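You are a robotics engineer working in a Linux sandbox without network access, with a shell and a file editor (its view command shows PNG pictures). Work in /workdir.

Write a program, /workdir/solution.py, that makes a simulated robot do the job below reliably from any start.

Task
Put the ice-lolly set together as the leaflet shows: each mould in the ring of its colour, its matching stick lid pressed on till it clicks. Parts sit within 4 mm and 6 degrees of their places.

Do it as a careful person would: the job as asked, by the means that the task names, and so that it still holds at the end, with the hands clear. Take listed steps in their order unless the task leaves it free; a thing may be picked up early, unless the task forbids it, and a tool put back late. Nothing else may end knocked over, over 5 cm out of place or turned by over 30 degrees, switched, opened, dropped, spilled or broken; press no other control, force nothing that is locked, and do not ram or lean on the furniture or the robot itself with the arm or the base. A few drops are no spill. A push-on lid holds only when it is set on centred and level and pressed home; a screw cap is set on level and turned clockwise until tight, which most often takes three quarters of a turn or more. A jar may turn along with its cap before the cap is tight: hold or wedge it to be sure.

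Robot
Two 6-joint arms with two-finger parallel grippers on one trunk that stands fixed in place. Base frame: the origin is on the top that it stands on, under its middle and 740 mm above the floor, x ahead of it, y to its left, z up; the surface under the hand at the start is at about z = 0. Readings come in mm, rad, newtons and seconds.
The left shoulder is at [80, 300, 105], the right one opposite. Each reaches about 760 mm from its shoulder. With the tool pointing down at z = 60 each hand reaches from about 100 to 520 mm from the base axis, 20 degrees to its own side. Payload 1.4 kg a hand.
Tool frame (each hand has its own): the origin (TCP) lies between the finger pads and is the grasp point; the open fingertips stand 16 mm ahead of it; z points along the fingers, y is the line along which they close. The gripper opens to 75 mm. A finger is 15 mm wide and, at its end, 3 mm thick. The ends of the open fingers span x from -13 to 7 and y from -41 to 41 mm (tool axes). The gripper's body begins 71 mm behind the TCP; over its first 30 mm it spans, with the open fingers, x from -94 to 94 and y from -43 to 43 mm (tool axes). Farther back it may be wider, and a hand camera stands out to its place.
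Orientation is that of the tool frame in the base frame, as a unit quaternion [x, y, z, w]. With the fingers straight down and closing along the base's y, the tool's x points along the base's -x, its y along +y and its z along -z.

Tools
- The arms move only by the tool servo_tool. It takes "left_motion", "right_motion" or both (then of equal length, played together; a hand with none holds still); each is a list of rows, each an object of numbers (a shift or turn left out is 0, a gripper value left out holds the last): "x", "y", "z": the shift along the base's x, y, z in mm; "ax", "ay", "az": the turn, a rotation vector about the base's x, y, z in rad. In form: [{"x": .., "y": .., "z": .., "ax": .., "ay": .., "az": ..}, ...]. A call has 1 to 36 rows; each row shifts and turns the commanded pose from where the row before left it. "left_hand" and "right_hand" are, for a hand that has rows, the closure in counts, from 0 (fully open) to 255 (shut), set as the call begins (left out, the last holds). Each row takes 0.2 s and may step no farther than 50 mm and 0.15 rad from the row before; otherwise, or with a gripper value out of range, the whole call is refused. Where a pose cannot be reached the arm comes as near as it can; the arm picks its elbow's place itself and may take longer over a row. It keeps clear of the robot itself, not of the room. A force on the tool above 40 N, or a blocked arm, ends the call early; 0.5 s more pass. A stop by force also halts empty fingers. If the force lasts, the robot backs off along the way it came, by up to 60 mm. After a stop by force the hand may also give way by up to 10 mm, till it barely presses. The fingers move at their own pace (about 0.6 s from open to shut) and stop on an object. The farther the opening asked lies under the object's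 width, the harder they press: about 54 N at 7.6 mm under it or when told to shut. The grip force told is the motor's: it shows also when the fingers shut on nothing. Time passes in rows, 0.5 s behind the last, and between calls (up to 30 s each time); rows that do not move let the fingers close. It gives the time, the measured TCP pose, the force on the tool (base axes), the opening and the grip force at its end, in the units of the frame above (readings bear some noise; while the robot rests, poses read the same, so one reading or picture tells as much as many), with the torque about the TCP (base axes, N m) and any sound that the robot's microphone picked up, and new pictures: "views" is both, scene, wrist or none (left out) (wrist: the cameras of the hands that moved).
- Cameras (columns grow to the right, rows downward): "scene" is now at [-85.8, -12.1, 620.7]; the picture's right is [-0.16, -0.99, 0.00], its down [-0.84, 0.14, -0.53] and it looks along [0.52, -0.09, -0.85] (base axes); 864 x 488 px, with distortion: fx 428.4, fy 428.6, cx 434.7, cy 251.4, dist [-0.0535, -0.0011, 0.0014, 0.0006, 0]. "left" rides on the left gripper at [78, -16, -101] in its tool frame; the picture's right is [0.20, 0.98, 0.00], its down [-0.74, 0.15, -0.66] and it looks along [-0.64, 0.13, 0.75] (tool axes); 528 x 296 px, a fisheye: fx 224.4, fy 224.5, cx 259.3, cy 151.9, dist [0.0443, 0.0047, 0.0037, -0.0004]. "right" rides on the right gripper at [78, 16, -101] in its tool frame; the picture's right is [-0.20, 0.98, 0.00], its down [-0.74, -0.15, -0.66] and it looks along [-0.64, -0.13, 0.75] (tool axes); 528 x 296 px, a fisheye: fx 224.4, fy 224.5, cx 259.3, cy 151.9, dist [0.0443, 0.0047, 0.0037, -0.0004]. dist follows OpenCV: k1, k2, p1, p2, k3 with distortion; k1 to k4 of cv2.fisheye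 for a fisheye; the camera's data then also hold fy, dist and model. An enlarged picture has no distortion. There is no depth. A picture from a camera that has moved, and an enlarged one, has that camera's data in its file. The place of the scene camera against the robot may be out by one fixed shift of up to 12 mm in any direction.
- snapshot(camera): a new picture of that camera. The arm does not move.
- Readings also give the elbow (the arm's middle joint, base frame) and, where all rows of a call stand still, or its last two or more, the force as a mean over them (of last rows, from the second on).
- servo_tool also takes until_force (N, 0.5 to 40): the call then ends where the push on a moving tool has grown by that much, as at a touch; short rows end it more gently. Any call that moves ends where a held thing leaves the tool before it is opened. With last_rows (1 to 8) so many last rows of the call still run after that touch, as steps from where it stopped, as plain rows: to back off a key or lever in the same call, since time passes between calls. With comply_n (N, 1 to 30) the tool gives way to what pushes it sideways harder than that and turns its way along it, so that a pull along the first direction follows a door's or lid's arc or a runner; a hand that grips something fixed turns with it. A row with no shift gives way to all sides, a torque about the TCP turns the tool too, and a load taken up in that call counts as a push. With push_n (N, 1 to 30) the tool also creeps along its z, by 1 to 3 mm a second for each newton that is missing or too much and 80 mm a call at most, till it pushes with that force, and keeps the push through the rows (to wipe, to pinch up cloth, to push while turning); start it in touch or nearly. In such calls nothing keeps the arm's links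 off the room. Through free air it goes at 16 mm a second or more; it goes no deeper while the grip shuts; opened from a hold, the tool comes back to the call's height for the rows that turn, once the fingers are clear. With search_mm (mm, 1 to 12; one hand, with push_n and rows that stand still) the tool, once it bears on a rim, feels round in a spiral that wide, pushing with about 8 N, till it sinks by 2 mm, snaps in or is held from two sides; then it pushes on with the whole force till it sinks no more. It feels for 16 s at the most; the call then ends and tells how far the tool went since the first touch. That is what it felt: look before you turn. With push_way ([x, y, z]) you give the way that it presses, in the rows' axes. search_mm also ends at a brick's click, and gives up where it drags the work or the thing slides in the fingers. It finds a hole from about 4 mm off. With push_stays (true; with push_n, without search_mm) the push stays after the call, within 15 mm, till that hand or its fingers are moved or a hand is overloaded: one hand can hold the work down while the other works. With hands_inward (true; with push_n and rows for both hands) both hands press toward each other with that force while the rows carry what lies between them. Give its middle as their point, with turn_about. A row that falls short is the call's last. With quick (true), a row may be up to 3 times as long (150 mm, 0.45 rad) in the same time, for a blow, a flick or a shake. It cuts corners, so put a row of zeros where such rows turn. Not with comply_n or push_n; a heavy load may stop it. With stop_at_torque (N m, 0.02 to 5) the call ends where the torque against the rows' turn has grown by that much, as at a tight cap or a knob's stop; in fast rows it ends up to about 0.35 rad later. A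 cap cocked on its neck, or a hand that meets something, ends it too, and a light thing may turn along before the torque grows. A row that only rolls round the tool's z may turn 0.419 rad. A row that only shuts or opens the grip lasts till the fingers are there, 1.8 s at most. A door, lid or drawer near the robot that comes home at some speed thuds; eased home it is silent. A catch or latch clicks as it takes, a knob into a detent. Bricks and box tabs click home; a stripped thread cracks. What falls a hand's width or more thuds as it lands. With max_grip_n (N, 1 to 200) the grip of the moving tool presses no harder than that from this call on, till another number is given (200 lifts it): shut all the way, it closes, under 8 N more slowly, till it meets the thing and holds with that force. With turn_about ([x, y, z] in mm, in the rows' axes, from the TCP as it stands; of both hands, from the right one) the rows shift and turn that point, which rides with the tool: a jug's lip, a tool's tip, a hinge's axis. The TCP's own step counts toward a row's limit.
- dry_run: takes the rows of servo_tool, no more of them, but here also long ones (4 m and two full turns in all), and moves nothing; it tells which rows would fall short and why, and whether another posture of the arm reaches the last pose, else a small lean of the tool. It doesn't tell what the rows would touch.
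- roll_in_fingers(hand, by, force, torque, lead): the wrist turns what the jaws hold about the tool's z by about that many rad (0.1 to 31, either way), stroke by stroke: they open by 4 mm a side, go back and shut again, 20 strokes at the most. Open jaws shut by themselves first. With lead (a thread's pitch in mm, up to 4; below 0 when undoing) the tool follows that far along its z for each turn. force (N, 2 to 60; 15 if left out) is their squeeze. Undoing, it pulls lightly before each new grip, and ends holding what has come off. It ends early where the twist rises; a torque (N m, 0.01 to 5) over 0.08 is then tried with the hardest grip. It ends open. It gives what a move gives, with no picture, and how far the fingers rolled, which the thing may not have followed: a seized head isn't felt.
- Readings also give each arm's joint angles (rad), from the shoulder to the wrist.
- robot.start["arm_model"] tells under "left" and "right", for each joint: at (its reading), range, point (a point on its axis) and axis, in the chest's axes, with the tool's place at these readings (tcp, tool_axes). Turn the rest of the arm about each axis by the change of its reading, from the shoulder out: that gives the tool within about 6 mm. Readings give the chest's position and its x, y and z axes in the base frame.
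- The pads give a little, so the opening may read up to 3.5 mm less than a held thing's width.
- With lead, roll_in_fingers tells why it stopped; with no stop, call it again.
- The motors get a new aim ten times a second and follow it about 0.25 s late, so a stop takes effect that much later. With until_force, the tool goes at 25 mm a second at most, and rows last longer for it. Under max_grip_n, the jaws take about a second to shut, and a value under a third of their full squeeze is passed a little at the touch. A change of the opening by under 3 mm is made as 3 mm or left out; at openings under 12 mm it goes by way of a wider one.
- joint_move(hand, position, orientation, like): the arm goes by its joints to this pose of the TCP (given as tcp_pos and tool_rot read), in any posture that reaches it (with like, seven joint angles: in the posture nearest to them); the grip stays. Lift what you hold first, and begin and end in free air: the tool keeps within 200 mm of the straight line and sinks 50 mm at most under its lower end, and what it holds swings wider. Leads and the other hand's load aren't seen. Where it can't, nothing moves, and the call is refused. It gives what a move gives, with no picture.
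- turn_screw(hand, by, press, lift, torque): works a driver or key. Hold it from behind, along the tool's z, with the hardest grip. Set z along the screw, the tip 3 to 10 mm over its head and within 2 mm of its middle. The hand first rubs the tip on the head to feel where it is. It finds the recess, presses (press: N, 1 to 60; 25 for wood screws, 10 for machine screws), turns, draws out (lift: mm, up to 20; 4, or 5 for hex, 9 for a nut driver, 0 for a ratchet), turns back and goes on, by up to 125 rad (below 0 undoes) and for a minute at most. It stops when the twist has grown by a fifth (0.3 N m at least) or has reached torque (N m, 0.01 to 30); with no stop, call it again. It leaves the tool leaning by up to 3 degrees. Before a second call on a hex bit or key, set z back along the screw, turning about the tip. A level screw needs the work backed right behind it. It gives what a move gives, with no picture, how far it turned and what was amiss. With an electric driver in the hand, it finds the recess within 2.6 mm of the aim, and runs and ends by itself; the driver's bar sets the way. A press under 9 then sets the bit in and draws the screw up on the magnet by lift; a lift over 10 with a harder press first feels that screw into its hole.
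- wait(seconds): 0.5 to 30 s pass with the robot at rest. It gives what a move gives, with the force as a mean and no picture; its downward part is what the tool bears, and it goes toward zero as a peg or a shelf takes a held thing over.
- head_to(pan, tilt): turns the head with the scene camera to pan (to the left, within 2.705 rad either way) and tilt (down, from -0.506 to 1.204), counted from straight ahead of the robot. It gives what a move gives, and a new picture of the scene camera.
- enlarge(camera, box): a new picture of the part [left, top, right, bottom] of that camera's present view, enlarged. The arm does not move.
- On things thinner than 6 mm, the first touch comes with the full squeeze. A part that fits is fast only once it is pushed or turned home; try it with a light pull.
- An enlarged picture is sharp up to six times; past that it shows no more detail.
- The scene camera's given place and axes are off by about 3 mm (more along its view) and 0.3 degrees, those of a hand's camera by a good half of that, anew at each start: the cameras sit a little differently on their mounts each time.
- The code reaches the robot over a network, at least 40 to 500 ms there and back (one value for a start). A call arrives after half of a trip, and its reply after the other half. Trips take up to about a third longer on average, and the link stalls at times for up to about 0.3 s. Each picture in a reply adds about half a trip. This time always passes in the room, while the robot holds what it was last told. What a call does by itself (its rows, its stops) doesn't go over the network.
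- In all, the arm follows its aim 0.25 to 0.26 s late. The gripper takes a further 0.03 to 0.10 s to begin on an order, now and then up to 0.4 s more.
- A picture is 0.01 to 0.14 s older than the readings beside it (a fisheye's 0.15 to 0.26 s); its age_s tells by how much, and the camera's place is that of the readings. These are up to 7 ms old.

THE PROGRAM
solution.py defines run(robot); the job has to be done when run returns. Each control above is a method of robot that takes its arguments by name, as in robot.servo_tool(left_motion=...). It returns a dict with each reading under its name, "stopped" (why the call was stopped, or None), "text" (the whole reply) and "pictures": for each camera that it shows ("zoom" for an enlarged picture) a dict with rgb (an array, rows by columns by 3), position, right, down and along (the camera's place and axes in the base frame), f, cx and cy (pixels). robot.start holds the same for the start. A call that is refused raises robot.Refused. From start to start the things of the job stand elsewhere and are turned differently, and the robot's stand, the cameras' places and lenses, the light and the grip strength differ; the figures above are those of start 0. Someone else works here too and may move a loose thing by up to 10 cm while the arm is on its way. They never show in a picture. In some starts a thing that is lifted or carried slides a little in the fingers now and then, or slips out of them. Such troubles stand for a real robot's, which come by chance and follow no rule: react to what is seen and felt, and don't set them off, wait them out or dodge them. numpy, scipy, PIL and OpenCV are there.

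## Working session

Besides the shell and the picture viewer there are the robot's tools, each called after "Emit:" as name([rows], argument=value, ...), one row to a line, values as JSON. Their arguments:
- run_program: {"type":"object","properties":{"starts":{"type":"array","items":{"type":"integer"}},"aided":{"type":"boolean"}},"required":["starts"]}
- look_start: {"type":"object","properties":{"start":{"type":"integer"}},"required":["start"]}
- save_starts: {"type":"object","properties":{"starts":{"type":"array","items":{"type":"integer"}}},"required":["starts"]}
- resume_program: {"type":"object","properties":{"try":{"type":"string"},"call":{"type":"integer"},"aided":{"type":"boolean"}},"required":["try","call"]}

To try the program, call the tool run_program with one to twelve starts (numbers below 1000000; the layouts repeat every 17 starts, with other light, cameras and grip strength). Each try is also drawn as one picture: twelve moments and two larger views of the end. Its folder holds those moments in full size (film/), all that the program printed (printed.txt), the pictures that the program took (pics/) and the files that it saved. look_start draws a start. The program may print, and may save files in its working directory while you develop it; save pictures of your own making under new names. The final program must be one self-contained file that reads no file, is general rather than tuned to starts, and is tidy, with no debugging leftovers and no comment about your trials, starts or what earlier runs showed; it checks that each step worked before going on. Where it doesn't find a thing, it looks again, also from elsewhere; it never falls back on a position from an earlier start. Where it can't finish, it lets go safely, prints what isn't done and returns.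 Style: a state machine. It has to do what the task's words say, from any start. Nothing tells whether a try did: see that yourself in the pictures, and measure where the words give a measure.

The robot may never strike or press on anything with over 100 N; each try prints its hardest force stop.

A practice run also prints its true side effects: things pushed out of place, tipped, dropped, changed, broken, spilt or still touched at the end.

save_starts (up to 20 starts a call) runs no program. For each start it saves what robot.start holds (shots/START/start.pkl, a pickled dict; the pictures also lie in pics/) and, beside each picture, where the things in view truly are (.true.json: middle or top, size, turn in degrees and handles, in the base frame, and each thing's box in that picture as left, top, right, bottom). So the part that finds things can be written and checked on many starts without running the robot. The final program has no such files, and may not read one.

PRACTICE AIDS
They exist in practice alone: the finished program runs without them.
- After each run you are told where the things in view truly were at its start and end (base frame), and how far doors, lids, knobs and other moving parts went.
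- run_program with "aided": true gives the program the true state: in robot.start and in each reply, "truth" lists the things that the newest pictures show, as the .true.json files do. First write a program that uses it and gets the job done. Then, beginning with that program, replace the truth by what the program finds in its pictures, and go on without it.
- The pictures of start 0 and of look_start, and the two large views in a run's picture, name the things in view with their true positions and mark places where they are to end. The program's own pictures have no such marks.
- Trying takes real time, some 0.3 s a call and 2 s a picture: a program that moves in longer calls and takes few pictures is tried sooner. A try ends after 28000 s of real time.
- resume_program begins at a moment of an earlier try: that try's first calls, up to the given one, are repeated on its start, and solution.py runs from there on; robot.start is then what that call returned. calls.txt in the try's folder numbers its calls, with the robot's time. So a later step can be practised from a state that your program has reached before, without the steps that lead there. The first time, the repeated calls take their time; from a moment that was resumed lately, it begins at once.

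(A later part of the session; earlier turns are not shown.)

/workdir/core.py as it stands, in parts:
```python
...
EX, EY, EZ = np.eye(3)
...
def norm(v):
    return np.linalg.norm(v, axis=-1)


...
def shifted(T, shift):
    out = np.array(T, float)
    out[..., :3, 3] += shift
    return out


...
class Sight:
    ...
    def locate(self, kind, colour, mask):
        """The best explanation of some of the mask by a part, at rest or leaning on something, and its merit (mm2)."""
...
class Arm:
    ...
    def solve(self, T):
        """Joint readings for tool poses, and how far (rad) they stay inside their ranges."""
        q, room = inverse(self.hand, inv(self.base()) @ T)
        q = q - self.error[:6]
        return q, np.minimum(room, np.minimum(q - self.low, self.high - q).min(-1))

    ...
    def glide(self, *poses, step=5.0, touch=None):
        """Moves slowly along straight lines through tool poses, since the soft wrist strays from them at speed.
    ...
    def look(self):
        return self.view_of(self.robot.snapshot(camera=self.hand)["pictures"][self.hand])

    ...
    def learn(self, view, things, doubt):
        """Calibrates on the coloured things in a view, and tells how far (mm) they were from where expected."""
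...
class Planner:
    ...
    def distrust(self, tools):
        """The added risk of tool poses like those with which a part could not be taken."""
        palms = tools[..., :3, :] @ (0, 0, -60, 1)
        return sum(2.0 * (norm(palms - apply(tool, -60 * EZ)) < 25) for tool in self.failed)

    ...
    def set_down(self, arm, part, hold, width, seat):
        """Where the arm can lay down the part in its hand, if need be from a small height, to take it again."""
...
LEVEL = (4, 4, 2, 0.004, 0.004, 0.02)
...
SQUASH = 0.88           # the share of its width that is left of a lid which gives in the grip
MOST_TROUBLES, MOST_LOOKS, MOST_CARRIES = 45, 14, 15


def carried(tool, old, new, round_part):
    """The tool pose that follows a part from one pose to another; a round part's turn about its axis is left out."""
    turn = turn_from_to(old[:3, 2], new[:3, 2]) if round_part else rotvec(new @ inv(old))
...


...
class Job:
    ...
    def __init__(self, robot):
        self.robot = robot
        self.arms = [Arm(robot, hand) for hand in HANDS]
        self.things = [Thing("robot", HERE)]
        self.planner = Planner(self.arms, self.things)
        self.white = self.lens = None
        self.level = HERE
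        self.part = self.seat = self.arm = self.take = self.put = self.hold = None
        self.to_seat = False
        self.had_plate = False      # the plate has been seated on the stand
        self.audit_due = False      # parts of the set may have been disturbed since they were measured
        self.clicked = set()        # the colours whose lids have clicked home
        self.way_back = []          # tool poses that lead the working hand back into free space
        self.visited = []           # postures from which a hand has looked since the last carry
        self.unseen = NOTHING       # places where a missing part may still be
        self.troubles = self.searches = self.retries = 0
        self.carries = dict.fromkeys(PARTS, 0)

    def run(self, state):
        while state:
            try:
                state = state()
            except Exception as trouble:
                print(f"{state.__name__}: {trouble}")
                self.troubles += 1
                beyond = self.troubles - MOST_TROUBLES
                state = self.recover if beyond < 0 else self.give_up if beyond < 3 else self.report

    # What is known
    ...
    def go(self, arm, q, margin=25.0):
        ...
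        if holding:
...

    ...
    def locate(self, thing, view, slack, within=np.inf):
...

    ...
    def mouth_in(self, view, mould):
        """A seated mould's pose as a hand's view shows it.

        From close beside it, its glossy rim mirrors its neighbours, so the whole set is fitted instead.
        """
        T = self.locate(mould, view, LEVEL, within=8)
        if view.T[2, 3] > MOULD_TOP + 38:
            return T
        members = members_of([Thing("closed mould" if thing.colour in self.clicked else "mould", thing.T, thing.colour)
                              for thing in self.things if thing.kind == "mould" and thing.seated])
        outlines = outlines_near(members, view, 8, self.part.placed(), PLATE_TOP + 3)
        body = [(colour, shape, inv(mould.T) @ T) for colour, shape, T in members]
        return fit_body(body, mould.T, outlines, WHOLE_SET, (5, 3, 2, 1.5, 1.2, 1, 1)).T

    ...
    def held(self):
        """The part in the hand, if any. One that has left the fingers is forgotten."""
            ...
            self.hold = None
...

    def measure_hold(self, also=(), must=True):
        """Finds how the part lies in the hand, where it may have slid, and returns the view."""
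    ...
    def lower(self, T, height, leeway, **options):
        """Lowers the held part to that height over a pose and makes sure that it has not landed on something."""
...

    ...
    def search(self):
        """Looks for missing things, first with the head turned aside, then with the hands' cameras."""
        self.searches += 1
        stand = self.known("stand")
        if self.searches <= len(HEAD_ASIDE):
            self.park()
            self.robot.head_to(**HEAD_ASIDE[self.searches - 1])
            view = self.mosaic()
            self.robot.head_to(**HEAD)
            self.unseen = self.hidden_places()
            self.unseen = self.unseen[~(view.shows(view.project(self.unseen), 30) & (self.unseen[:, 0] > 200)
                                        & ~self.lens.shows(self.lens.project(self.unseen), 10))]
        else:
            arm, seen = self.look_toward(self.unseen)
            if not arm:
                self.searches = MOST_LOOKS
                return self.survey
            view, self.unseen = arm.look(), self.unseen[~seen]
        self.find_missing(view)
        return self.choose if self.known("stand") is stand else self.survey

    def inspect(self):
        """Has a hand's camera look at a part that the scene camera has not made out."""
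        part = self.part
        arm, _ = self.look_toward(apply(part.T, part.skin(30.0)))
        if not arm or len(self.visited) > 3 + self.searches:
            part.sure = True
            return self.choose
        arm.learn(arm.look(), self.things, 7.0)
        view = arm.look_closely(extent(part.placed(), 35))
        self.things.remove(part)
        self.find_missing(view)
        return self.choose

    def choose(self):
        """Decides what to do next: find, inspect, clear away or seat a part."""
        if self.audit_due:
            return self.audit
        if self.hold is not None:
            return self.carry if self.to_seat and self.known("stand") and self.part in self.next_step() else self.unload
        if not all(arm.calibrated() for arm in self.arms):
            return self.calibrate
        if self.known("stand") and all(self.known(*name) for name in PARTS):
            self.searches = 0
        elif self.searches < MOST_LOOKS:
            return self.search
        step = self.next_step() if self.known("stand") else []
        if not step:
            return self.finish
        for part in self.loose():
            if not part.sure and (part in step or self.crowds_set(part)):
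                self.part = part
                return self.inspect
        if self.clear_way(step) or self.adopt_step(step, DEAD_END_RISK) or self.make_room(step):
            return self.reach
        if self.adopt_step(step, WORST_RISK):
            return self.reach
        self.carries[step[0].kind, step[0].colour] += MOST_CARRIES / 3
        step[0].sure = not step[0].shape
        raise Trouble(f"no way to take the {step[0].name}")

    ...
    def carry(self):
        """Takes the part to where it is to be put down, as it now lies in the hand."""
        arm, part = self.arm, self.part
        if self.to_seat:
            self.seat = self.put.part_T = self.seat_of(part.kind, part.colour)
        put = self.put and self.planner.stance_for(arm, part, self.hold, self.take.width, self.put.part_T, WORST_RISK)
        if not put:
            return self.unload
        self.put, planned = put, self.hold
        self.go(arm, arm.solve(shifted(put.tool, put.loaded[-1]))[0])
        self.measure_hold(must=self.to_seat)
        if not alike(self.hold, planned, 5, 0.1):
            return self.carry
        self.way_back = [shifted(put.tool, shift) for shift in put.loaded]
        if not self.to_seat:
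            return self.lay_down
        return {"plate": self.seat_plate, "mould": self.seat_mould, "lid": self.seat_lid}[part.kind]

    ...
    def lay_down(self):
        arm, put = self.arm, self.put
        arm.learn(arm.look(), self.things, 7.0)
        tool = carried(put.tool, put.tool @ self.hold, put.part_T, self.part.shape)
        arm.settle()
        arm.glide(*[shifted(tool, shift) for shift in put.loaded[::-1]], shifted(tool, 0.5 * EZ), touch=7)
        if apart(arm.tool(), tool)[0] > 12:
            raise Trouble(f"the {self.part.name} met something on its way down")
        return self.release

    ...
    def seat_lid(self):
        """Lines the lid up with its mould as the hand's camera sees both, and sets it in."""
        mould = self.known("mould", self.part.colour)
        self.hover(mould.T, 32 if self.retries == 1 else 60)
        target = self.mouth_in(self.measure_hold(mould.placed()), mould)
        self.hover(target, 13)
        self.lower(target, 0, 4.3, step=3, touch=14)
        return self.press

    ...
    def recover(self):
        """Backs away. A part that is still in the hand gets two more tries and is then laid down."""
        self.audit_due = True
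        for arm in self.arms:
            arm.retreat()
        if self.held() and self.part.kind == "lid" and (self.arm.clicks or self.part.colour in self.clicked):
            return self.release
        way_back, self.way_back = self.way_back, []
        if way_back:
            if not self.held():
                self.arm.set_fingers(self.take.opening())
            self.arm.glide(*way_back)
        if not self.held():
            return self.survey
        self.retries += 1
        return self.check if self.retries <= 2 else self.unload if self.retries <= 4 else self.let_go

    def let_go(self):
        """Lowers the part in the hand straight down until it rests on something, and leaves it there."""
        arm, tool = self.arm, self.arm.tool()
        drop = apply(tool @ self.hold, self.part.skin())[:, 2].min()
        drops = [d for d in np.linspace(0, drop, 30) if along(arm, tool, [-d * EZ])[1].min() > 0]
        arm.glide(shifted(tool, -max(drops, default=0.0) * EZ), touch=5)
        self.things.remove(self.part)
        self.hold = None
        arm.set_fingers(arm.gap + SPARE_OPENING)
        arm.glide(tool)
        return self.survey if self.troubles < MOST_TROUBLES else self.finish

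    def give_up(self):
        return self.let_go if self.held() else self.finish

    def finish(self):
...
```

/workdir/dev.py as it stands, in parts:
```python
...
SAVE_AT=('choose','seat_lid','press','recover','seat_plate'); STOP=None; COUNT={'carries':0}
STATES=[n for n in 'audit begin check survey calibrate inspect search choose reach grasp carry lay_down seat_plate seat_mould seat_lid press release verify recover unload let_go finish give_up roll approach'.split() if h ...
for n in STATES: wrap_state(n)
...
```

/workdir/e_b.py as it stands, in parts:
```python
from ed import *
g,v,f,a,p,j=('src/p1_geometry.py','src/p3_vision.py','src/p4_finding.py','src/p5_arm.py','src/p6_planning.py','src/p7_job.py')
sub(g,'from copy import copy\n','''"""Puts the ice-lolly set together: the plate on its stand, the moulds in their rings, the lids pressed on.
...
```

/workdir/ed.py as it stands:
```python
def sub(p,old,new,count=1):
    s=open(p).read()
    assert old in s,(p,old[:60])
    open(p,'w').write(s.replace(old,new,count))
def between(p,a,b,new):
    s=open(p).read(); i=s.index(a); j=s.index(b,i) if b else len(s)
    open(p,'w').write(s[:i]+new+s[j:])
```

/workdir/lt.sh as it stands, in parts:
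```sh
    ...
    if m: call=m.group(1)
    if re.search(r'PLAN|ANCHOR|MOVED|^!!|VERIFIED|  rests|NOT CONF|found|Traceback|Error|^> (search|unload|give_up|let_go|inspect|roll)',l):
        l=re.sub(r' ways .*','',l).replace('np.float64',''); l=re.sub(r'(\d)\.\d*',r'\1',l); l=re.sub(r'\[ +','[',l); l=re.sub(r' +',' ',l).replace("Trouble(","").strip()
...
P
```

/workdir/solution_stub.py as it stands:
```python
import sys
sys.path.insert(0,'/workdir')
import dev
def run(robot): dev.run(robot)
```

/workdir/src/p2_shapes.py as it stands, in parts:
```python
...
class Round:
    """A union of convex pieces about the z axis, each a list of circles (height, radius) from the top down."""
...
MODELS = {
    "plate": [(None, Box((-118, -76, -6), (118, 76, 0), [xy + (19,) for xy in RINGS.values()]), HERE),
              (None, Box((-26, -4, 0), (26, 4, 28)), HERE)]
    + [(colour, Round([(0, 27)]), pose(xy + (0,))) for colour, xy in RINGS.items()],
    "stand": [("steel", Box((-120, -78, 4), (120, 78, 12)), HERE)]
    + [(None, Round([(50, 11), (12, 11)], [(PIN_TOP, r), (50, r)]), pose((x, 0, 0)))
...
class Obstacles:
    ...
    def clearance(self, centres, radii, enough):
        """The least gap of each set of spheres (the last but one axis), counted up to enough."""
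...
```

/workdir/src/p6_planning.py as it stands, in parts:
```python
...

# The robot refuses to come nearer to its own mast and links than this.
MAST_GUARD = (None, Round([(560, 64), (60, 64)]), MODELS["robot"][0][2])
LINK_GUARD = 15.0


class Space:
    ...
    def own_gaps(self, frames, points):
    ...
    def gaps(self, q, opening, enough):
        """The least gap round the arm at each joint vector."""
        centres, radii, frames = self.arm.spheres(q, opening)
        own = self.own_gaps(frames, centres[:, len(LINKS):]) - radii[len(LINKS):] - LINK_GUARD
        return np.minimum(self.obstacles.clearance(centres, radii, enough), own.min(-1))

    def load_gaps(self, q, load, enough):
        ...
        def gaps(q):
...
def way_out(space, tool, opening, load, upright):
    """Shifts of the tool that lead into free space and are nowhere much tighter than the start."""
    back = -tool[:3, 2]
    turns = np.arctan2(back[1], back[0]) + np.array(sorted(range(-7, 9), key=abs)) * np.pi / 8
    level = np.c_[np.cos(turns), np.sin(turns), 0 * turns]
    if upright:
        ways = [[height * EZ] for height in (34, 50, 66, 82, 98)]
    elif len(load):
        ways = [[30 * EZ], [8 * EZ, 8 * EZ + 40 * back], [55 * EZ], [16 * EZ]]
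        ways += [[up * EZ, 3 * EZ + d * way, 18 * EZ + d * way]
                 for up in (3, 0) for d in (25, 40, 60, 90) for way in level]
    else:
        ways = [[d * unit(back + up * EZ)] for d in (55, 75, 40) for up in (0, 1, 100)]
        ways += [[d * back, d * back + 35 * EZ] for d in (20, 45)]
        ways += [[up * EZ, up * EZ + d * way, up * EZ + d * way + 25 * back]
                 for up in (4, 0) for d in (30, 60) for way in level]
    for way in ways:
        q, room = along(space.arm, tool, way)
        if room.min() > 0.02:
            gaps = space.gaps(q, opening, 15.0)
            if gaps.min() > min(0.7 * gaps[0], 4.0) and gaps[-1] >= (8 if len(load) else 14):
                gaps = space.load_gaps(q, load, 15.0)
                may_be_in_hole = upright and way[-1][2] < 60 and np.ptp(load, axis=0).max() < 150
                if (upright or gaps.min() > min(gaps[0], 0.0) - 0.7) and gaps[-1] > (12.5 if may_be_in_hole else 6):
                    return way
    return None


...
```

```bash
cd /workdir && cat > e_c.py <<'E'
from ed import *
P6='src/p6_planning.py'; P7='src/p7_job.py'
sub(P6,'''# The robot refuses to come nearer to its own mast and links than this.
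MAST_GUARD = (None, Round([(560, 64), (60, 64)]), MODELS["robot"][0][2])
LINK_GUARD = 15.0
''','''# The robot refuses to come nearer than this to its own mast, to its links and to the middles of the arms' feet.
MAST_GUARD = (None, Round([(560, 67), (60, 67)]), MODELS["robot"][0][2])
LINK_GUARD, FOOT_GUARD = 15.0, 102.0
''')
sub(P6,'''        own = self.own_gaps(frames, centres[:, len(LINKS):]) - radii[len(LINKS):] - LINK_GUARD
        return np.minimum(self.obstacles.clearance(centres, radii, enough), own.min(-1))
''','''        hand = centres[:, len(LINKS):]
        to_feet = np.minimum(*(norm(hand - base) for base in ARM_BASE.values()))
        own = np.minimum(self.own_gaps(frames, hand) - LINK_GUARD, to_feet - FOOT_GUARD) - radii[len(LINKS):]
        return np.minimum(self.obstacles.clearance(centres, radii, enough), own.min(-1))
''')
sub(P6,"if gaps.min() > min(0.7 * gaps[0], 4.0) and","if gaps.min() > min(gaps[0] - 0.3 * abs(gaps[0]), 4.0) and")
E
PYTHONPATH=. python3 e_c.py; grep -n "def alike" -B1 -A8 src/*.py; sed -n 175,221p src/p2_shapes.py
```

```text
src/p4_finding.py-251-
src/p4_finding.py:252:def alike(A, B, distance, angle):
src/p4_finding.py-253-    """Whether two poses of a round part are nearly the same."""
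src/p4_finding.py-254-    return norm(A[:3, 3] - B[:3, 3]) < distance and angle_between(A[:3, 2], B[:3, 2]) < angle
src/p4_finding.py-255-
src/p4_finding.py-256-
src/p4_finding.py-257-class Sight:
src/p4_finding.py-258-    """A view with what is known to stand in it, to tell where a part should show and does not."""
src/p4_finding.py-259-
src/p4_finding.py-260-    STRIDE = 4
class Thing:
    def __init__(self, kind, T, colour=None):
        self.kind, self.colour, self.T = kind, colour, T
        self.name = f"{colour} {kind}" if colour else kind
        self.shape = SHAPES.get(kind)
        self.members = [(colour, self.shape, HERE)] if self.shape else MODELS[kind]
        self.sure = True        # its pose has been measured
        self.seated = False     # it is in its place in the set
        self.cleared = False    # it can still be taken once the set is built

    def placed(self, T=None):
        T = self.T if T is None else T
        return [(colour, shape, T @ local) for colour, shape, local in self.members]

    def skin(self, spacing=9.0):
        return np.vstack([apply(local, shape.skin(spacing)) for _, shape, local in self.members if shape.solid])

    def middle(self, T=None):
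        height = (self.shape.height.min() + self.shape.height.max()) / 2 if self.shape else 0.0
        return apply(self.T if T is None else T, height * EZ)


class Obstacles:
    """Solid members that spheres have to keep clear of."""

    def __init__(self, members):
        self.solids = []
        for _, shape, T in members:
            if shape.solid:
                corners = np.vstack(shape.corners(T, 12))
                self.solids.append((shape, inv(T), corners.min(0) - 1, corners.max(0) + 1))

    def clearance(self, centres, radii, enough):
        """The least gap of each set of spheres (the last but one axis), counted up to enough."""
        points = centres.reshape(-1, 3)
        radii = np.broadcast_to(radii, centres.shape[:-1]).ravel()
        gap = np.full(len(points), float(enough))
        if len(points):
            low, high = (points.T - radii - enough).copy(), (points.T + radii + enough).copy()
            least, most = low.min(1), high.max(1)
            for shape, to_local, a, b in self.solids:
                if np.all(least < b) and np.all(most > a):
                    near = np.flatnonzero((low[2] < b[2]) & (low[1] < b[1]) & (high[1] > a[1])
                                          & (low[0] < b[0]) & (high[0] > a[0]))
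                    if len(near):
                        gap[near] = np.minimum(gap[near], shape.distance(apply(to_local, points[near])) - radii[near])
        return gap.reshape(centres.shape[:-1]).min(-1)
```

```bash
cd /workdir && cat > e_c.py <<'E'
from ed import *
P6='src/p6_planning.py'; P7='src/p7_job.py'
sub(P6,"Round([(560, 67), (60, 67)])","Round([(560, 64), (60, 64)])")
sub(P6,'"""The added risk of tool poses like those with which a part could not be taken."""','"""The added risk of tool poses like those with which a part could not be taken or seated."""')
sub(P7,'''                beyond = self.troubles - MOST_TROUBLES
                state = self.recover if beyond < 0 else self.give_up if beyond < 3 else self.report
''','''                state = self.recover if self.troubles < MOST_TROUBLES + WINDING_UP else self.report
''')
sub(P7,'''MOST_TROUBLES, MOST_LOOKS, MOST_CARRIES = 45, 14, 15
''','''MOST_TROUBLES, MOST_LOOKS, MOST_CARRIES = 45, 14, 15
WINDING_UP = 8          # further troubles that are borne while the hands are emptied and parked
''')
sub(P7,'''        if self.audit_due:
            return self.audit
''','''        if self.troubles >= MOST_TROUBLES:
            return self.finish if self.hold is None else self.unload
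        if self.audit_due:
            return self.audit
''')
sub(P7,'''        self.go(arm, arm.solve(shifted(put.tool, put.loaded[-1]))[0])
        self.measure_hold(must=self.to_seat)
''','''        self.go(arm, arm.solve(shifted(put.tool, put.loaded[-1]))[0])
        arm.learn(arm.look(), [thing for thing in self.things if thing.colour != part.colour], 10.0)
        self.measure_hold(must=self.to_seat)
''')
sub(P7,'''        self.to_seat = False
        self.put = self.planner.set_down(self.arm, self.part, self.hold, self.take.width, self.seat)
        return self.carry if self.put else self.let_go
''','''        if self.to_seat:
            self.planner.failed.append(self.put.tool)
        self.to_seat = False
        self.put = self.planner.set_down(self.arm, self.part, self.hold, self.take.width, self.seat)
        return self.carry if self.put else self.take_back
''')
sub(P7,'''        arm.learn(arm.look(), self.things, 7.0)
        tool = carried(put.tool, put.tool @ self.hold''','''        tool = carried(put.tool, put.tool @ self.hold''')
sub(P7,"T = self.locate(mould, view, LEVEL, within=8)","T = self.locate(mould, view, LEVEL, within=8 + 3 * self.retries)")
sub(P7,"self.lower(target, 0, 4.3, step=3, touch=14)","self.lower(target, 0, 9.0 if self.retries else 4.3, step=3, touch=14)")
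sub(P7,'''        return self.check if self.retries <= 2 else self.unload if self.retries <= 4 else self.let_go

''','''        if self.retries <= 4:
            return self.check if self.retries <= 2 else self.unload
        return self.take_back if self.retries == 5 else self.let_go

    def take_back(self):
        """Brings a part for which there is no other place back over the spot that it came from."""
        self.go(self.arm, self.arm.solve(shifted(self.take.tool, self.take.loaded[-1]))[0])
        return self.let_go

''')
sub(P7,"arm.glide(shifted(tool, -max(drops, default=0.0) * EZ), touch=5)","arm.glide(shifted(tool, -max(drops, default=0.0) * EZ), touch=7)")
sub(P7,'''        return self.survey if self.troubles < MOST_TROUBLES else self.finish

    def give_up(self):
        return self.let_go if self.held() else self.finish
''','''        return self.survey
''')
E
PYTHONPATH=. python3 e_c.py && ./build.sh && sed -i "s/let_go finish give_up roll/let_go take_back finish give_up roll/" dev.py && sed -i 's/unload|give_up|let_go/unload|take_back|let_go/' lt.sh && awk 'length>120' core.py; python3 -m pyflakes core.py 2>/dev/null; python3 t_157b.py | tail -5
```

```text
0 True [172.3  38.5  20.3] 1.0
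1 True [ 179.9 -180.1   20.3] 0.9
2 True [170.8  36.5  20.3] 0.9
3 True [164.3 -26.6  20.3] 0.8
4 True [143.2 112.5  20.3] 0.9
```

```bash
cd /workdir && cp solution_stub.py solution.py
```

```text
(no output)
```

Emit:
run_program(starts=[157,163,164,165,166,167,168,169], aided=true)

```text
start 157: the program ran to its end; ended at 924 s after 449 calls; force stops 0; side effects: none; picture: runs/051_start157/film.png
truly, at the start (base frame, mm): steel lolly stand middle [376.0, -162.0, 34.0], turned -145.0 degrees; white rack plate middle [249.0, -478.0, 25.0], turned 110.0 degrees; green lolly mould middle [415.0, 205.0, 51.0], turned -90.0 degrees; purple lolly mould middle [488.0, 108.0, 51.0], turned -165.0 degrees; orange lolly mould middle [415.0, 45.0, 51.0], turned -90.0 degrees; yellow lolly mould middle [330.0, 205.0, 51.0], turned -90.0 degrees; red lolly mould middle [244.0, 202.0, 51.0], turned -163.0 degrees; blue lolly mould middle [495.0, 181.0, 51.0], turned 52.0 degrees; blue stick lid middle [545.0, -233.0, 24.0], turned -82.0 degrees; yellow stick lid middle [580.0, -459.0, 17.0], turned 73.0 degrees; red stick lid middle [497.0, -565.0, 56.0], turned -90.0 degrees; orange stick lid middle [422.0, -405.0, 56.0], turned -90.0 degrees; green stick lid middle [422.0, -485.0, 56.0], turned -90.0 degrees; purple stick lid middle [422.0, -565.0, 56.0], turned -90.0 degrees; small teal t-shirt middle [366.0, 349.0, 42.0], its own corners (two of the hem, then the upper outer ends) [[363.0, 414.0, 5.0], [372.0, 356.0, 5.0], [263.0, 313.0, 5.0], [444.0, 402.0, 5.0]], the middle of its top edge [346.0, 303.0, 12.0], 17% lying open; washing basket middle [355.0, 355.0, 45.0], turned 180.0 degrees
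truly, at the end (base frame, mm): steel lolly stand middle [376.0, -162.0, 34.0], turned -145.0 degrees; white rack plate middle [377.0, -162.0, 67.0], turned -145.0 degrees; green lolly mould middle [404.0, -88.0, 55.0], turned 154.0 degrees; purple lolly mould middle [298.0, -162.0, 55.0], turned 144.0 degrees; orange lolly mould middle [404.0, -200.0, 55.0], turned -145.0 degrees; yellow lolly mould middle [350.0, -236.0, 55.0], turned 172.0 degrees; red lolly mould middle [457.0, -164.0, 55.0], turned 140.0 degrees; blue lolly mould middle [351.0, -126.0, 55.0], turned -34.0 degrees; blue stick lid middle [351.0, -126.0, 89.0], turned 143.0 degrees; yellow stick lid middle [350.0, -236.0, 89.0], turned -58.0 degrees; red stick lid middle [457.0, -164.0, 89.0], turned -37.0 degrees; orange stick lid middle [404.0, -200.0, 89.0], turned -43.0 degrees; green stick lid middle [404.0, -88.0, 89.0], turned -32.0 degrees; purple stick lid middle [298.0, -162.0, 89.0], turned -32.0 degrees
calls 449 undone 0 carries 15 troubles 0 real 700s cpu 56s

start 163: the program ran to its end; ended at 1285 s after 594 calls; force stops 0; side effects: none; picture: runs/051_start163/film.png
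truly, at the start (base frame, mm): steel lolly stand middle [381.0, -77.0, 34.0], turned -90.0 degrees; white rack plate middle [293.0, -456.0, 25.0], turned 95.0 degrees; green lolly mould middle [510.0, 287.0, 51.0], turned 130.0 degrees; purple lolly mould middle [418.0, 208.0, 51.0], turned -91.0 degrees; orange lolly mould middle [517.0, 84.0, 51.0], turned 88.0 degrees; yellow lolly mould middle [228.0, 231.0, 51.0], turned 62.0 degrees; red lolly mould middle [202.0, 157.0, 43.0], turned -93.0 degrees; blue lolly mould middle [625.0, 216.0, 18.0], turned -100.0 degrees; blue stick lid middle [484.0, -303.0, 56.0], turned -82.0 degrees; yellow stick lid middle [496.0, -382.0, 56.0], turned -82.0 degrees; red stick lid middle [491.0, -595.0, 24.0], turned -5.0 degrees; orange stick lid middle [413.0, -217.0, 24.0], turned 75.0 degrees; green stick lid middle [421.0, -393.0, 56.0], turned -82.0 degrees; purple stick lid middle [507.0, -635.0, 24.0], turned 158.0 degrees; left mould board middle [378.0, 209.0, 22.0], turned -91.0 degrees; small teal t-shirt middle [369.0, 449.0, 43.0], its own corners (two of the hem, then the upper outer ends) [[363.0, 514.0, 5.0], [372.0, 456.0, 5.0], [263.0, 413.0, 5.0], [444.0, 502.0, 5.0]], the middle of its top edge [347.0, 403.0, 12.0], 16% lying open
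truly, at the end (base frame, mm): steel lolly stand middle [381.0, -77.0, 34.0], turned -90.0 degrees; white rack plate middle [381.0, -77.0, 67.0], turned -90.0 degrees; green lolly mould middle [335.0, -13.0, 55.0], turned 66.0 degrees; purple lolly mould middle [334.0, -140.0, 55.0], turned -165.0 degrees; orange lolly mould middle [427.0, -76.0, 55.0], turned 73.0 degrees; yellow lolly mould middle [427.0, -140.0, 55.0], turned 17.0 degrees; red lolly mould middle [428.0, -13.0, 55.0], turned -112.0 degrees; blue lolly mould middle [335.0, -77.0, 55.0], turned 177.0 degrees; blue stick lid middle [335.0, -77.0, 89.0], turned -34.0 degrees; yellow stick lid middle [427.0, -140.0, 89.0], turned -31.0 degrees; red stick lid middle [428.0, -13.0, 89.0], turned -116.0 degrees; orange stick lid middle [427.0, -76.0, 89.0], turned 72.0 degrees; green stick lid middle [335.0, -13.0, 89.0], turned -13.0 degrees; purple stick lid middle [334.0, -140.0, 89.0], turned 155.0 degrees
calls 594 undone 0 carries 20 troubles 1 real 852s cpu 80s

start 164: the program ran to its end; ended at 1038 s after 513 calls; force stops 0; side effects: none; picture: runs/051_start164/film.png
truly, at the start (base frame, mm): steel lolly stand middle [242.0, -74.0, 34.0], turned -75.0 degrees; white rack plate middle [244.0, -461.0, 25.0], turned 92.0 degrees; green lolly mould middle [473.0, 265.0, 51.0], turned 66.0 degrees; purple lolly mould middle [462.0, 153.0, 51.0], turned 137.0 degrees; orange lolly mould middle [383.0, 18.0, 19.0], turned 158.0 degrees; yellow lolly mould middle [173.0, 278.0, 51.0], turned 92.0 degrees; red lolly mould middle [178.0, 201.0, 51.0], turned 129.0 degrees; blue lolly mould middle [280.0, 145.0, 51.0], turned -90.0 degrees; blue stick lid middle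 [458.0, -150.0, 24.0], turned 158.0 degrees; yellow stick lid middle [499.0, -639.0, 24.0], turned -79.0 degrees; red stick lid middle [443.0, -446.0, 56.0], turned -90.0 degrees; orange stick lid middle [321.0, -273.0, 32.0], turned -21.0 degrees; green stick lid middle [367.0, -366.0, 56.0], turned -90.0 degrees; purple stick lid middle [368.0, -446.0, 56.0], turned -90.0 degrees; left mould board middle [325.0, 225.0, 22.0], turned -90.0 degrees; small teal t-shirt middle [319.0, 449.0, 43.0], its own corners (two of the hem, then the upper outer ends) [[313.0, 514.0, 5.0], [322.0, 456.0, 5.0], [213.0, 413.0, 5.0], [394.0, 502.0, 5.0]], the middle of its top edge [297.0, 403.0, 12.0], 16% lying open
truly, at the end (base frame, mm): steel lolly stand middle [242.0, -74.0, 34.0], turned -75.0 degrees; white rack plate middle [242.0, -73.0, 67.0], turned -75.0 degrees; green lolly mould middle [182.0, -23.0, 55.0], turned 4.0 degrees; purple lolly mould middle [215.0, -147.0, 55.0], turned 82.0 degrees; orange lolly mould middle [286.0, -61.0, 55.0], turned -150.0 degrees; yellow lolly mould middle [303.0, -123.0, 55.0], turned 38.0 degrees; red lolly mould middle [270.0, 1.0, 55.0], turned 108.0 degrees; blue lolly mould middle [196.0, -85.0, 55.0], turned -125.0 degrees; blue stick lid middle [196.0, -85.0, 89.0], turned -97.0 degrees; yellow stick lid middle [303.0, -123.0, 89.0], turned 59.0 degrees; red stick lid middle [270.0, 1.0, 89.0], turned -3.0 degrees; orange stick lid middle [286.0, -61.0, 89.0], turned -133.0 degrees; green stick lid middle [182.0, -23.0, 89.0], turned -4.0 degrees; purple stick lid middle [215.0, -147.0, 89.0], turned -45.0 degrees
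calls 513 undone 0 carries 18 troubles 1 real 735s cpu 66s

start 165: the program ran to its end; ended at 1111 s after 521 calls; force stops 0; side effects: none; picture: runs/051_start165/film.png
truly, at the start (base frame, mm): steel lolly stand middle [345.0, -80.0, 34.0], turned -90.0 degrees; white rack plate middle [256.0, -379.0, 25.0], turned 84.0 degrees; green lolly mould middle [415.0, 305.0, 51.0], turned -90.0 degrees; purple lolly mould middle [518.0, 199.0, 51.0], turned 50.0 degrees; orange lolly mould middle [492.0, 67.0, 43.0], turned 174.0 degrees; yellow lolly mould middle [269.0, 308.0, 51.0], turned 119.0 degrees; red lolly mould middle [265.0, 199.0, 51.0], turned -87.0 degrees; blue lolly mould middle [330.0, 145.0, 51.0], turned -90.0 degrees; blue stick lid middle [437.0, -198.0, 24.0], turned 158.0 degrees; yellow stick lid middle [255.0, -610.0, 24.0], turned -100.0 degrees; red stick lid middle [704.0, -522.0, 24.0], turned -65.0 degrees; orange stick lid middle [490.0, -110.0, 24.0], turned -109.0 degrees; green stick lid middle [384.0, -629.0, 24.0], turned 145.0 degrees; purple stick lid middle [422.0, -465.0, 56.0], turned -90.0 degrees; left mould board middle [375.0, 225.0, 22.0], turned -90.0 degrees; right mould board middle [375.0, -385.0, 32.0], turned -90.0 degrees
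truly, at the end (base frame, mm): steel lolly stand middle [345.0, -80.0, 34.0], turned -90.0 degrees; white rack plate middle [345.0, -81.0, 67.0], turned -90.0 degrees; green lolly mould middle [300.0, -16.0, 55.0], turned -147.0 degrees; purple lolly mould middle [300.0, -144.0, 55.0], turned 14.0 degrees; orange lolly mould middle [392.0, -80.0, 55.0], turned 139.0 degrees; yellow lolly mould middle [390.0, -144.0, 55.0], turned 13.0 degrees; red lolly mould middle [393.0, -16.0, 55.0], turned -72.0 degrees; blue lolly mould middle [299.0, -81.0, 55.0], turned 175.0 degrees; blue stick lid middle [299.0, -81.0, 89.0], turned -32.0 degrees; yellow stick lid middle [390.0, -144.0, 89.0], turned 56.0 degrees; red stick lid middle [393.0, -16.0, 89.0], turned 26.0 degrees; orange stick lid middle [392.0, -80.0, 89.0], turned -143.0 degrees; green stick lid middle [300.0, -16.0, 89.0], turned -135.0 degrees; purple stick lid middle [300.0, -144.0, 89.0], turned -6.0 degrees
calls 521 undone 0 carries 18 troubles 0 real 755s cpu 75s

start 166: the program ran to its end; ended at 1285 s after 647 calls; force stops 0; side effects: none; picture: runs/051_start166/film.png
truly, at the start (base frame, mm): steel lolly stand middle [326.0, 43.0, 34.0], turned 178.0 degrees; white rack plate middle [235.0, -321.0, 25.0], turned -99.0 degrees; green lolly mould middle [468.0, 426.0, 51.0], turned 84.0 degrees; purple lolly mould middle [489.0, 337.0, 51.0], turned -72.0 degrees; orange lolly mould middle [499.0, 78.0, 43.0], turned -37.0 degrees; yellow lolly mould middle [276.0, 425.0, 51.0], turned 176.0 degrees; red lolly mould middle [254.0, 342.0, 51.0], turned -24.0 degrees; blue lolly mould middle [315.0, 136.0, 25.0], turned 127.0 degrees; blue stick lid middle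 [498.0, -104.0, 24.0], turned -131.0 degrees; yellow stick lid middle [418.0, -324.0, 32.0], turned -131.0 degrees; orange stick lid middle [374.0, -185.0, 32.0], turned 92.0 degrees; green stick lid middle [357.0, -392.0, 32.0], turned -71.0 degrees; purple stick lid middle [418.0, -392.0, 56.0], turned -94.0 degrees; right mould board middle [377.0, -309.0, 32.0], turned -94.0 degrees; left mould board middle [375.0, 325.0, 22.0], turned -90.0 degrees; small teal t-shirt middle [369.0, 549.0, 43.0], its own corners (two of the hem, then the upper outer ends) [[363.0, 614.0, 5.0], [372.0, 556.0, 5.0], [263.0, 513.0, 5.0], [444.0, 602.0, 5.0]], the middle of its top edge [347.0, 503.0, 12.0], 16% lying open
truly, at the end (base frame, mm): steel lolly stand middle [326.0, 43.0, 34.0], turned 178.0 degrees; white rack plate middle [326.0, 44.0, 67.0], turned 178.0 degrees; green lolly mould middle [392.0, 88.0, 55.0], turned 5.0 degrees; purple lolly mould middle [262.0, 90.0, 55.0], turned -140.0 degrees; orange lolly mould middle [325.0, -3.0, 55.0], turned -49.0 degrees; yellow lolly mould middle [260.0, -2.0, 55.0], turned 53.0 degrees; red lolly mould middle [388.0, -4.0, 55.0], turned -21.0 degrees; blue lolly mould middle [326.0, 90.0, 55.0], turned 133.0 degrees; blue stick lid middle [326.0, 90.0, 89.0], turned 104.0 degrees; yellow stick lid middle [445.0, -266.0, 25.0], turned -32.0 degrees; red stick lid middle [388.0, -4.0, 89.0], turned -34.0 degrees; orange stick lid middle [325.0, -3.0, 89.0], turned 162.0 degrees; green stick lid middle [392.0, 88.0, 89.0], turned -96.0 degrees; purple stick lid middle [262.0, 90.0, 89.0], turned 39.0 degrees
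calls 647 undone 1 carries 21 troubles 4 real 1051s cpu 246s

start 167: the program ran to its end; ended at 879 s after 449 calls; force stops 0; side effects: none; picture: runs/051_start167/film.png
truly, at the start (base frame, mm): steel lolly stand middle [270.0, -52.0, 34.0], turned -87.0 degrees; white rack plate middle [222.0, -385.0, 25.0], turned 99.0 degrees; green lolly mould middle [469.0, 308.0, 51.0], turned -39.0 degrees; purple lolly mould middle [458.0, 386.0, 51.0], turned -33.0 degrees; orange lolly mould middle [476.0, 109.0, 43.0], turned -160.0 degrees; yellow lolly mould middle [217.0, 326.0, 51.0], turned -152.0 degrees; red lolly mould middle [218.0, 243.0, 51.0], turned -179.0 degrees; blue lolly mould middle [427.0, 241.0, 51.0], turned -12.0 degrees; blue stick lid middle [450.0, 40.0, 24.0], turned 53.0 degrees; yellow stick lid middle [476.0, -578.0, 24.0], turned 148.0 degrees; red stick lid middle [369.0, -540.0, 24.0], turned -107.0 degrees; orange stick lid middle [444.0, -160.0, 24.0], turned -161.0 degrees; green stick lid middle [372.0, -335.0, 56.0], turned -90.0 degrees; purple stick lid middle [372.0, -415.0, 56.0], turned -90.0 degrees; left mould board middle [325.0, 275.0, 22.0], turned -90.0 degrees; right mould board middle [325.0, -335.0, 32.0], turned -90.0 degrees
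truly, at the end (base frame, mm): steel lolly stand middle [270.0, -52.0, 34.0], turned -87.0 degrees; white rack plate middle [271.0, -51.0, 67.0], turned -87.0 degrees; green lolly mould middle [221.0, 10.0, 55.0], turned -106.0 degrees; purple lolly mould middle [229.0, -118.0, 55.0], turned 168.0 degrees; orange lolly mould middle [317.0, -49.0, 55.0], turned -165.0 degrees; yellow lolly mould middle [320.0, -114.0, 55.0], turned 82.0 degrees; red lolly mould middle [312.0, 15.0, 55.0], turned -160.0 degrees; blue lolly mould middle [225.0, -55.0, 55.0], turned -132.0 degrees; blue stick lid middle [225.0, -55.0, 89.0], turned 135.0 degrees; yellow stick lid middle [320.0, -114.0, 89.0], turned -180.0 degrees; red stick lid middle [312.0, 15.0, 89.0], turned -43.0 degrees; orange stick lid middle [317.0, -49.0, 89.0], turned 164.0 degrees; green stick lid middle [221.0, 10.0, 89.0], turned -15.0 degrees; purple stick lid middle [229.0, -118.0, 89.0], turned -61.0 degrees
calls 449 undone 0 carries 16 troubles 0 real 654s cpu 51s

start 168: the program ran to its end; ended at 981 s after 493 calls; force stops 0; side effects: none; picture: runs/051_start168/film.png
truly, at the start (base frame, mm): steel lolly stand middle [316.0, 36.0, 34.0], turned 0.0 degrees; white rack plate middle [295.0, -268.0, 25.0], turned -85.0 degrees; green lolly mould middle [476.0, 373.0, 51.0], turned 78.0 degrees; purple lolly mould middle [415.0, 325.0, 51.0], turned -90.0 degrees; orange lolly mould middle [385.0, 133.0, 24.0], turned 20.0 degrees; yellow lolly mould middle [270.0, 432.0, 51.0], turned 145.0 degrees; red lolly mould middle [248.0, 349.0, 51.0], turned 66.0 degrees; blue lolly mould middle [478.0, 264.0, 51.0], turned -86.0 degrees; blue stick lid middle [492.0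, -16.0, 24.0], turned 119.0 degrees; yellow stick lid middle [492.0, -251.0, 56.0], turned -85.0 degrees; red stick lid middle [565.0, -367.0, 24.0], turned -6.0 degrees; orange stick lid middle [410.0, -178.0, 56.0], turned -85.0 degrees; green stick lid middle [417.0, -258.0, 56.0], turned -85.0 degrees; purple stick lid middle [424.0, -337.0, 56.0], turned -85.0 degrees; right mould board middle [370.0, -262.0, 32.0], turned -85.0 degrees; left mould board middle [375.0, 325.0, 22.0], turned -90.0 degrees
truly, at the end (base frame, mm): steel lolly stand middle [316.0, 36.0, 34.0], turned 0.0 degrees; white rack plate middle [315.0, 36.0, 67.0], turned 0.0 degrees; green lolly mould middle [252.0, -10.0, 55.0], turned 35.0 degrees; purple lolly mould middle [381.0, -9.0, 55.0], turned -135.0 degrees; orange lolly mould middle [316.0, 81.0, 55.0], turned 166.0 degrees; yellow lolly mould middle [379.0, 82.0, 55.0], turned 16.0 degrees; red lolly mould middle [251.0, 84.0, 55.0], turned 105.0 degrees; blue lolly mould middle [315.0, -10.0, 55.0], turned -121.0 degrees; blue stick lid middle [315.0, -10.0, 89.0], turned -79.0 degrees; yellow stick lid middle [379.0, 82.0, 89.0], turned -31.0 degrees; red stick lid middle [251.0, 84.0, 89.0], turned -85.0 degrees; orange stick lid middle [316.0, 81.0, 89.0], turned -47.0 degrees; green stick lid middle [252.0, -9.0, 89.0], turned -32.0 degrees; purple stick lid middle [381.0, -9.0, 89.0], turned -30.0 degrees
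calls 493 undone 0 carries 18 troubles 0 real 708s cpu 63s

start 169: the program ran to its end; ended at 1131 s after 523 calls; force stops 0; side effects: none; picture: runs/051_start169/film.png
truly, at the start (base frame, mm): steel lolly stand middle [381.0, 9.0, 34.0], turned 158.0 degrees; white rack plate middle [246.0, -279.0, 25.0], turned 177.0 degrees; green lolly mould middle [524.0, 263.0, 51.0], turned -9.0 degrees; purple lolly mould middle [516.0, 344.0, 51.0], turned 136.0 degrees; orange lolly mould middle [474.0, 191.0, 51.0], turned 89.0 degrees; yellow lolly mould middle [280.0, 404.0, 51.0], turned -162.0 degrees; red lolly mould middle [235.0, 293.0, 51.0], turned -70.0 degrees; blue lolly mould middle [324.0, 231.0, 51.0], turned -95.0 degrees; blue stick lid middle [497.0, -205.0, 56.0], turned -90.0 degrees; yellow stick lid middle [497.0, -285.0, 56.0], turned -90.0 degrees; red stick lid middle [559.0, -394.0, 24.0], turned -3.0 degrees; orange stick lid middle [373.0, -159.0, 32.0], turned -141.0 degrees; green stick lid middle [390.0, -373.0, 32.0], turned -27.0 degrees; purple stick lid middle [474.0, -445.0, 24.0], turned -37.0 degrees; right mould board middle [375.0, -285.0, 32.0], turned -90.0 degrees; left mould board middle [375.0, 307.0, 22.0], turned -95.0 degrees
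truly, at the end (base frame, mm): steel lolly stand middle [381.0, 9.0, 34.0], turned 158.0 degrees; white rack plate middle [381.0, 9.0, 67.0], turned 158.0 degrees; green lolly mould middle [458.0, 26.0, 55.0], turned -43.0 degrees; purple lolly mould middle [339.0, 76.0, 55.0], turned 92.0 degrees; orange lolly mould middle [364.0, -33.0, 55.0], turned 49.0 degrees; yellow lolly mould middle [305.0, -8.0, 55.0], turned 169.0 degrees; red lolly mould middle [423.0, -57.0, 55.0], turned -165.0 degrees; blue lolly mould middle [399.0, 52.0, 55.0], turned -99.0 degrees; blue stick lid middle [399.0, 52.0, 89.0], turned -56.0 degrees; yellow stick lid middle [305.0, -8.0, 89.0], turned -38.0 degrees; red stick lid middle [423.0, -57.0, 89.0], turned -169.0 degrees; orange stick lid middle [364.0, -33.0, 89.0], turned 178.0 degrees; green stick lid middle [458.0, 26.0, 89.0], turned 177.0 degrees; purple stick lid middle [339.0, 76.0, 89.0], turned -122.0 degrees
calls 523 undone 0 carries 18 troubles 0 real 777s cpu 66s
```

```bash
cd /workdir && ./lt.sh 051 166 170; echo; ./lt.sh 051 163 150; echo; ./lt.sh 051 164 150 | grep -v "^ok"
```

```text
38 fit11 NOT CONFIRMED lid rack [377 -309 -0 ] t0
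49 PLAN blue mould [315 136 24] t73 right w42 lean -30 r0 to [283 -492 85 ] t0
67 rests blue mould [285 -496 38] t1
70 fit18 NOT CONFIRMED lid rack [377 -309 -0 ] t0
ok plate [235; ok yellow mould; ok orange mould; ok red mould; ok purple mould; ok blue mould; ok green mould
247 > inspect yellow lid call 247
247 found yellow lid [416 -323 31] t112
250 PLAN yellow lid [416 -323 31] t112 right w75 lean 121 r4 to ROLL
258 > roll yellow lid call 258
258 MOVED yellow stick lid [418, -324, 32] -> [409, -323, 32] t 112 call 259
260 found yellow lid [408 -323 32] t112
270 PLAN yellow lid [408 -323 32] t112 right w73 lean 115 r4 to ROLL
275 MOVED yellow stick lid [409, -323, 32] -> [417, -323, 32] t 112 call 276
278 > roll yellow lid call 278
280 found yellow lid [417 -323 32] t112
290 PLAN yellow lid [417 -323 32] t112 left w46 lean 120 r6 to ROLL
299 > roll yellow lid call 299
299 MOVED yellow stick lid [418, -323, 32] -> [410, -309, 25] t 71 call 300
301 found yellow lid [409 -308 25] t71
311 PLAN yellow lid [409 -308 25] t71 right w8 lean -95 r2 to PINCH
316 MOVED yellow stick lid [410, -309, 25] -> [421, -304, 25] t 70 call 317
318 MOVED yellow stick lid [420, -305, 25] -> [445, -266, 25] t 71 call 319
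318 !! grasp 'the fingers closed to 0 mm on the yellow lid')
321 fit91 NOT CONFIRMED yellow lid [410 -308 24] t71 unsure ((0), (1398))
321 found yellow lid [444 -265 25] t71 unsure
338 > inspect yellow lid call 338
338 found yellow lid [444 -267 25] t71
341 PLAN orange lid [374 -185 31 ] t127 left w8 lean -67 r1 to [178 186 20] t71
359 rests orange lid [170 183 17] t71
ok orange lid; ok red lid
423 PLAN purple lid [418 -392 56 ] t0 right w16 lean 68 r0 to [201 -85 20] t71
441 rests purple lid [193 -87 15] t70
444 PLAN green lid [357 -391 32] t113 right w16 lean 105 r1 to [139 -0 20] t71
465 rests green lid [139 -10 19 ] t71
468 !! choose 'no way to take the yellow lid')
484 > inspect yellow lid call 484
484 found yellow lid [444 -266 25 ] t71
487 !! choose 'no way to take the yellow lid')
504 > inspect yellow lid call 504
504 found yellow lid [442 -268 24] t71
507 !! choose 'no way to take the yellow lid')
ok purple lid
555 PLAN blue lid [498 -104 24 ] t112 left w8 lean -75 r1 to [169 436 20] t71
575 rests blue lid [173 431 17 ] t67
ok blue lid; ok green lid

45 PLAN orange lid [413 -217 24] t113 right w8 lean 150 r0 to [197 -187 21 ] t112
54 > unload orange lid call 54
61 rests orange lid [238 -111 23] t113
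64 PLAN plate [293 -456 14] t0 right w8 lean 30 r0 to SEAT
79 !! seat_plate 'the plate did not go down into its place')
107 VERIFIED plate [380 -75 56] t0
ok yellow mould; ok orange mould; ok red mould
184 PLAN purple mould [419 208 50] t0 left w42 lean 45 r0 to SEAT
205 MOVED purple lolly mould [334, -142, 63] -> [335, -141, 56] t 11 call 206
207 rests purple mould [336 -141 55] t11
ok purple mould
225 fit74 NOT CONFIRMED purple lid [507 -635 24 ] t112 ((66), (51))
235 PLAN blue mould [623 215 18] t85 left w42 lean 120 r0 to [237 -263 21] t86
255 rests blue mould [236 -221 22] t87
258 PLAN blue mould [236 -221 22] t87 right w42 lean 60 r0 to SEAT
282 MOVED blue lolly mould [335, -77, 58] -> [338, -77, 64] t 15 call 283
284 rests blue mould [340 -77 62] t19
ok blue mould
304 fit96 NOT CONFIRMED purple lid [507 -635 24 ] t112 ((54), (54))
ok green mould; ok yellow lid
368 PLAN orange lid [238 -111 23] t113 right w16 lean 98 r0 to [214 -158 20] t71
389 rests orange lid [205 -161 17] t71
ok orange lid
420 fit130 NOT CONFIRMED purple lid [507 -635 24 ] t112 ((66), (51))
430 PLAN red lid [491 -594 24 ] t112 right w43 lean -67 r1 to [260 -382 28] t71
449 rests red lid [264 -384 26] t70
ok red lid
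481 PLAN purple lid [507 -635 24 ] t112 right w8 lean -57 r0 to PINCH
481 found purple lid [506 -641 25] t113 unsure
492 > unload purple lid call 492
499 rests purple lid [292 -498 34] t112
ok purple lid; ok blue lid; ok green lid

40 PLAN plate [244 -461 13] t0 right w8 lean 38 r0 to SEAT
52 !! seat_plate 'the plate did not go down into its place')
83 VERIFIED plate [241 -74 55] t0
111 PLAN orange mould [384 18 18] t86 right w42 lean -90 r1 to [118 -591 21] t86
129 rests orange mould [158 -594 19] t87
252 PLAN yellow lid [498 -638 23] t112 right w8 lean -60 r2 to [225 -443 28] t71
264 > unload yellow lid call 264
272 rests yellow lid [470 3 19] t114
275 PLAN yellow lid [470 3 19] t114 right w43 lean -82 r1 to [441 -58 20] t71
296 rests yellow lid [447 -63 17 ] t70
325 PLAN orange lid [321 -273 32] t113 right w8 lean 120 r1 to [236 -434 29 ] t112
341 rests orange lid [240 -429 31] t113
429 PLAN blue lid [458 -149 24 ] t112 right w43 lean -82 r2 to [463 -129 20] t71
449 rests blue lid [470 -131 18] t70
```

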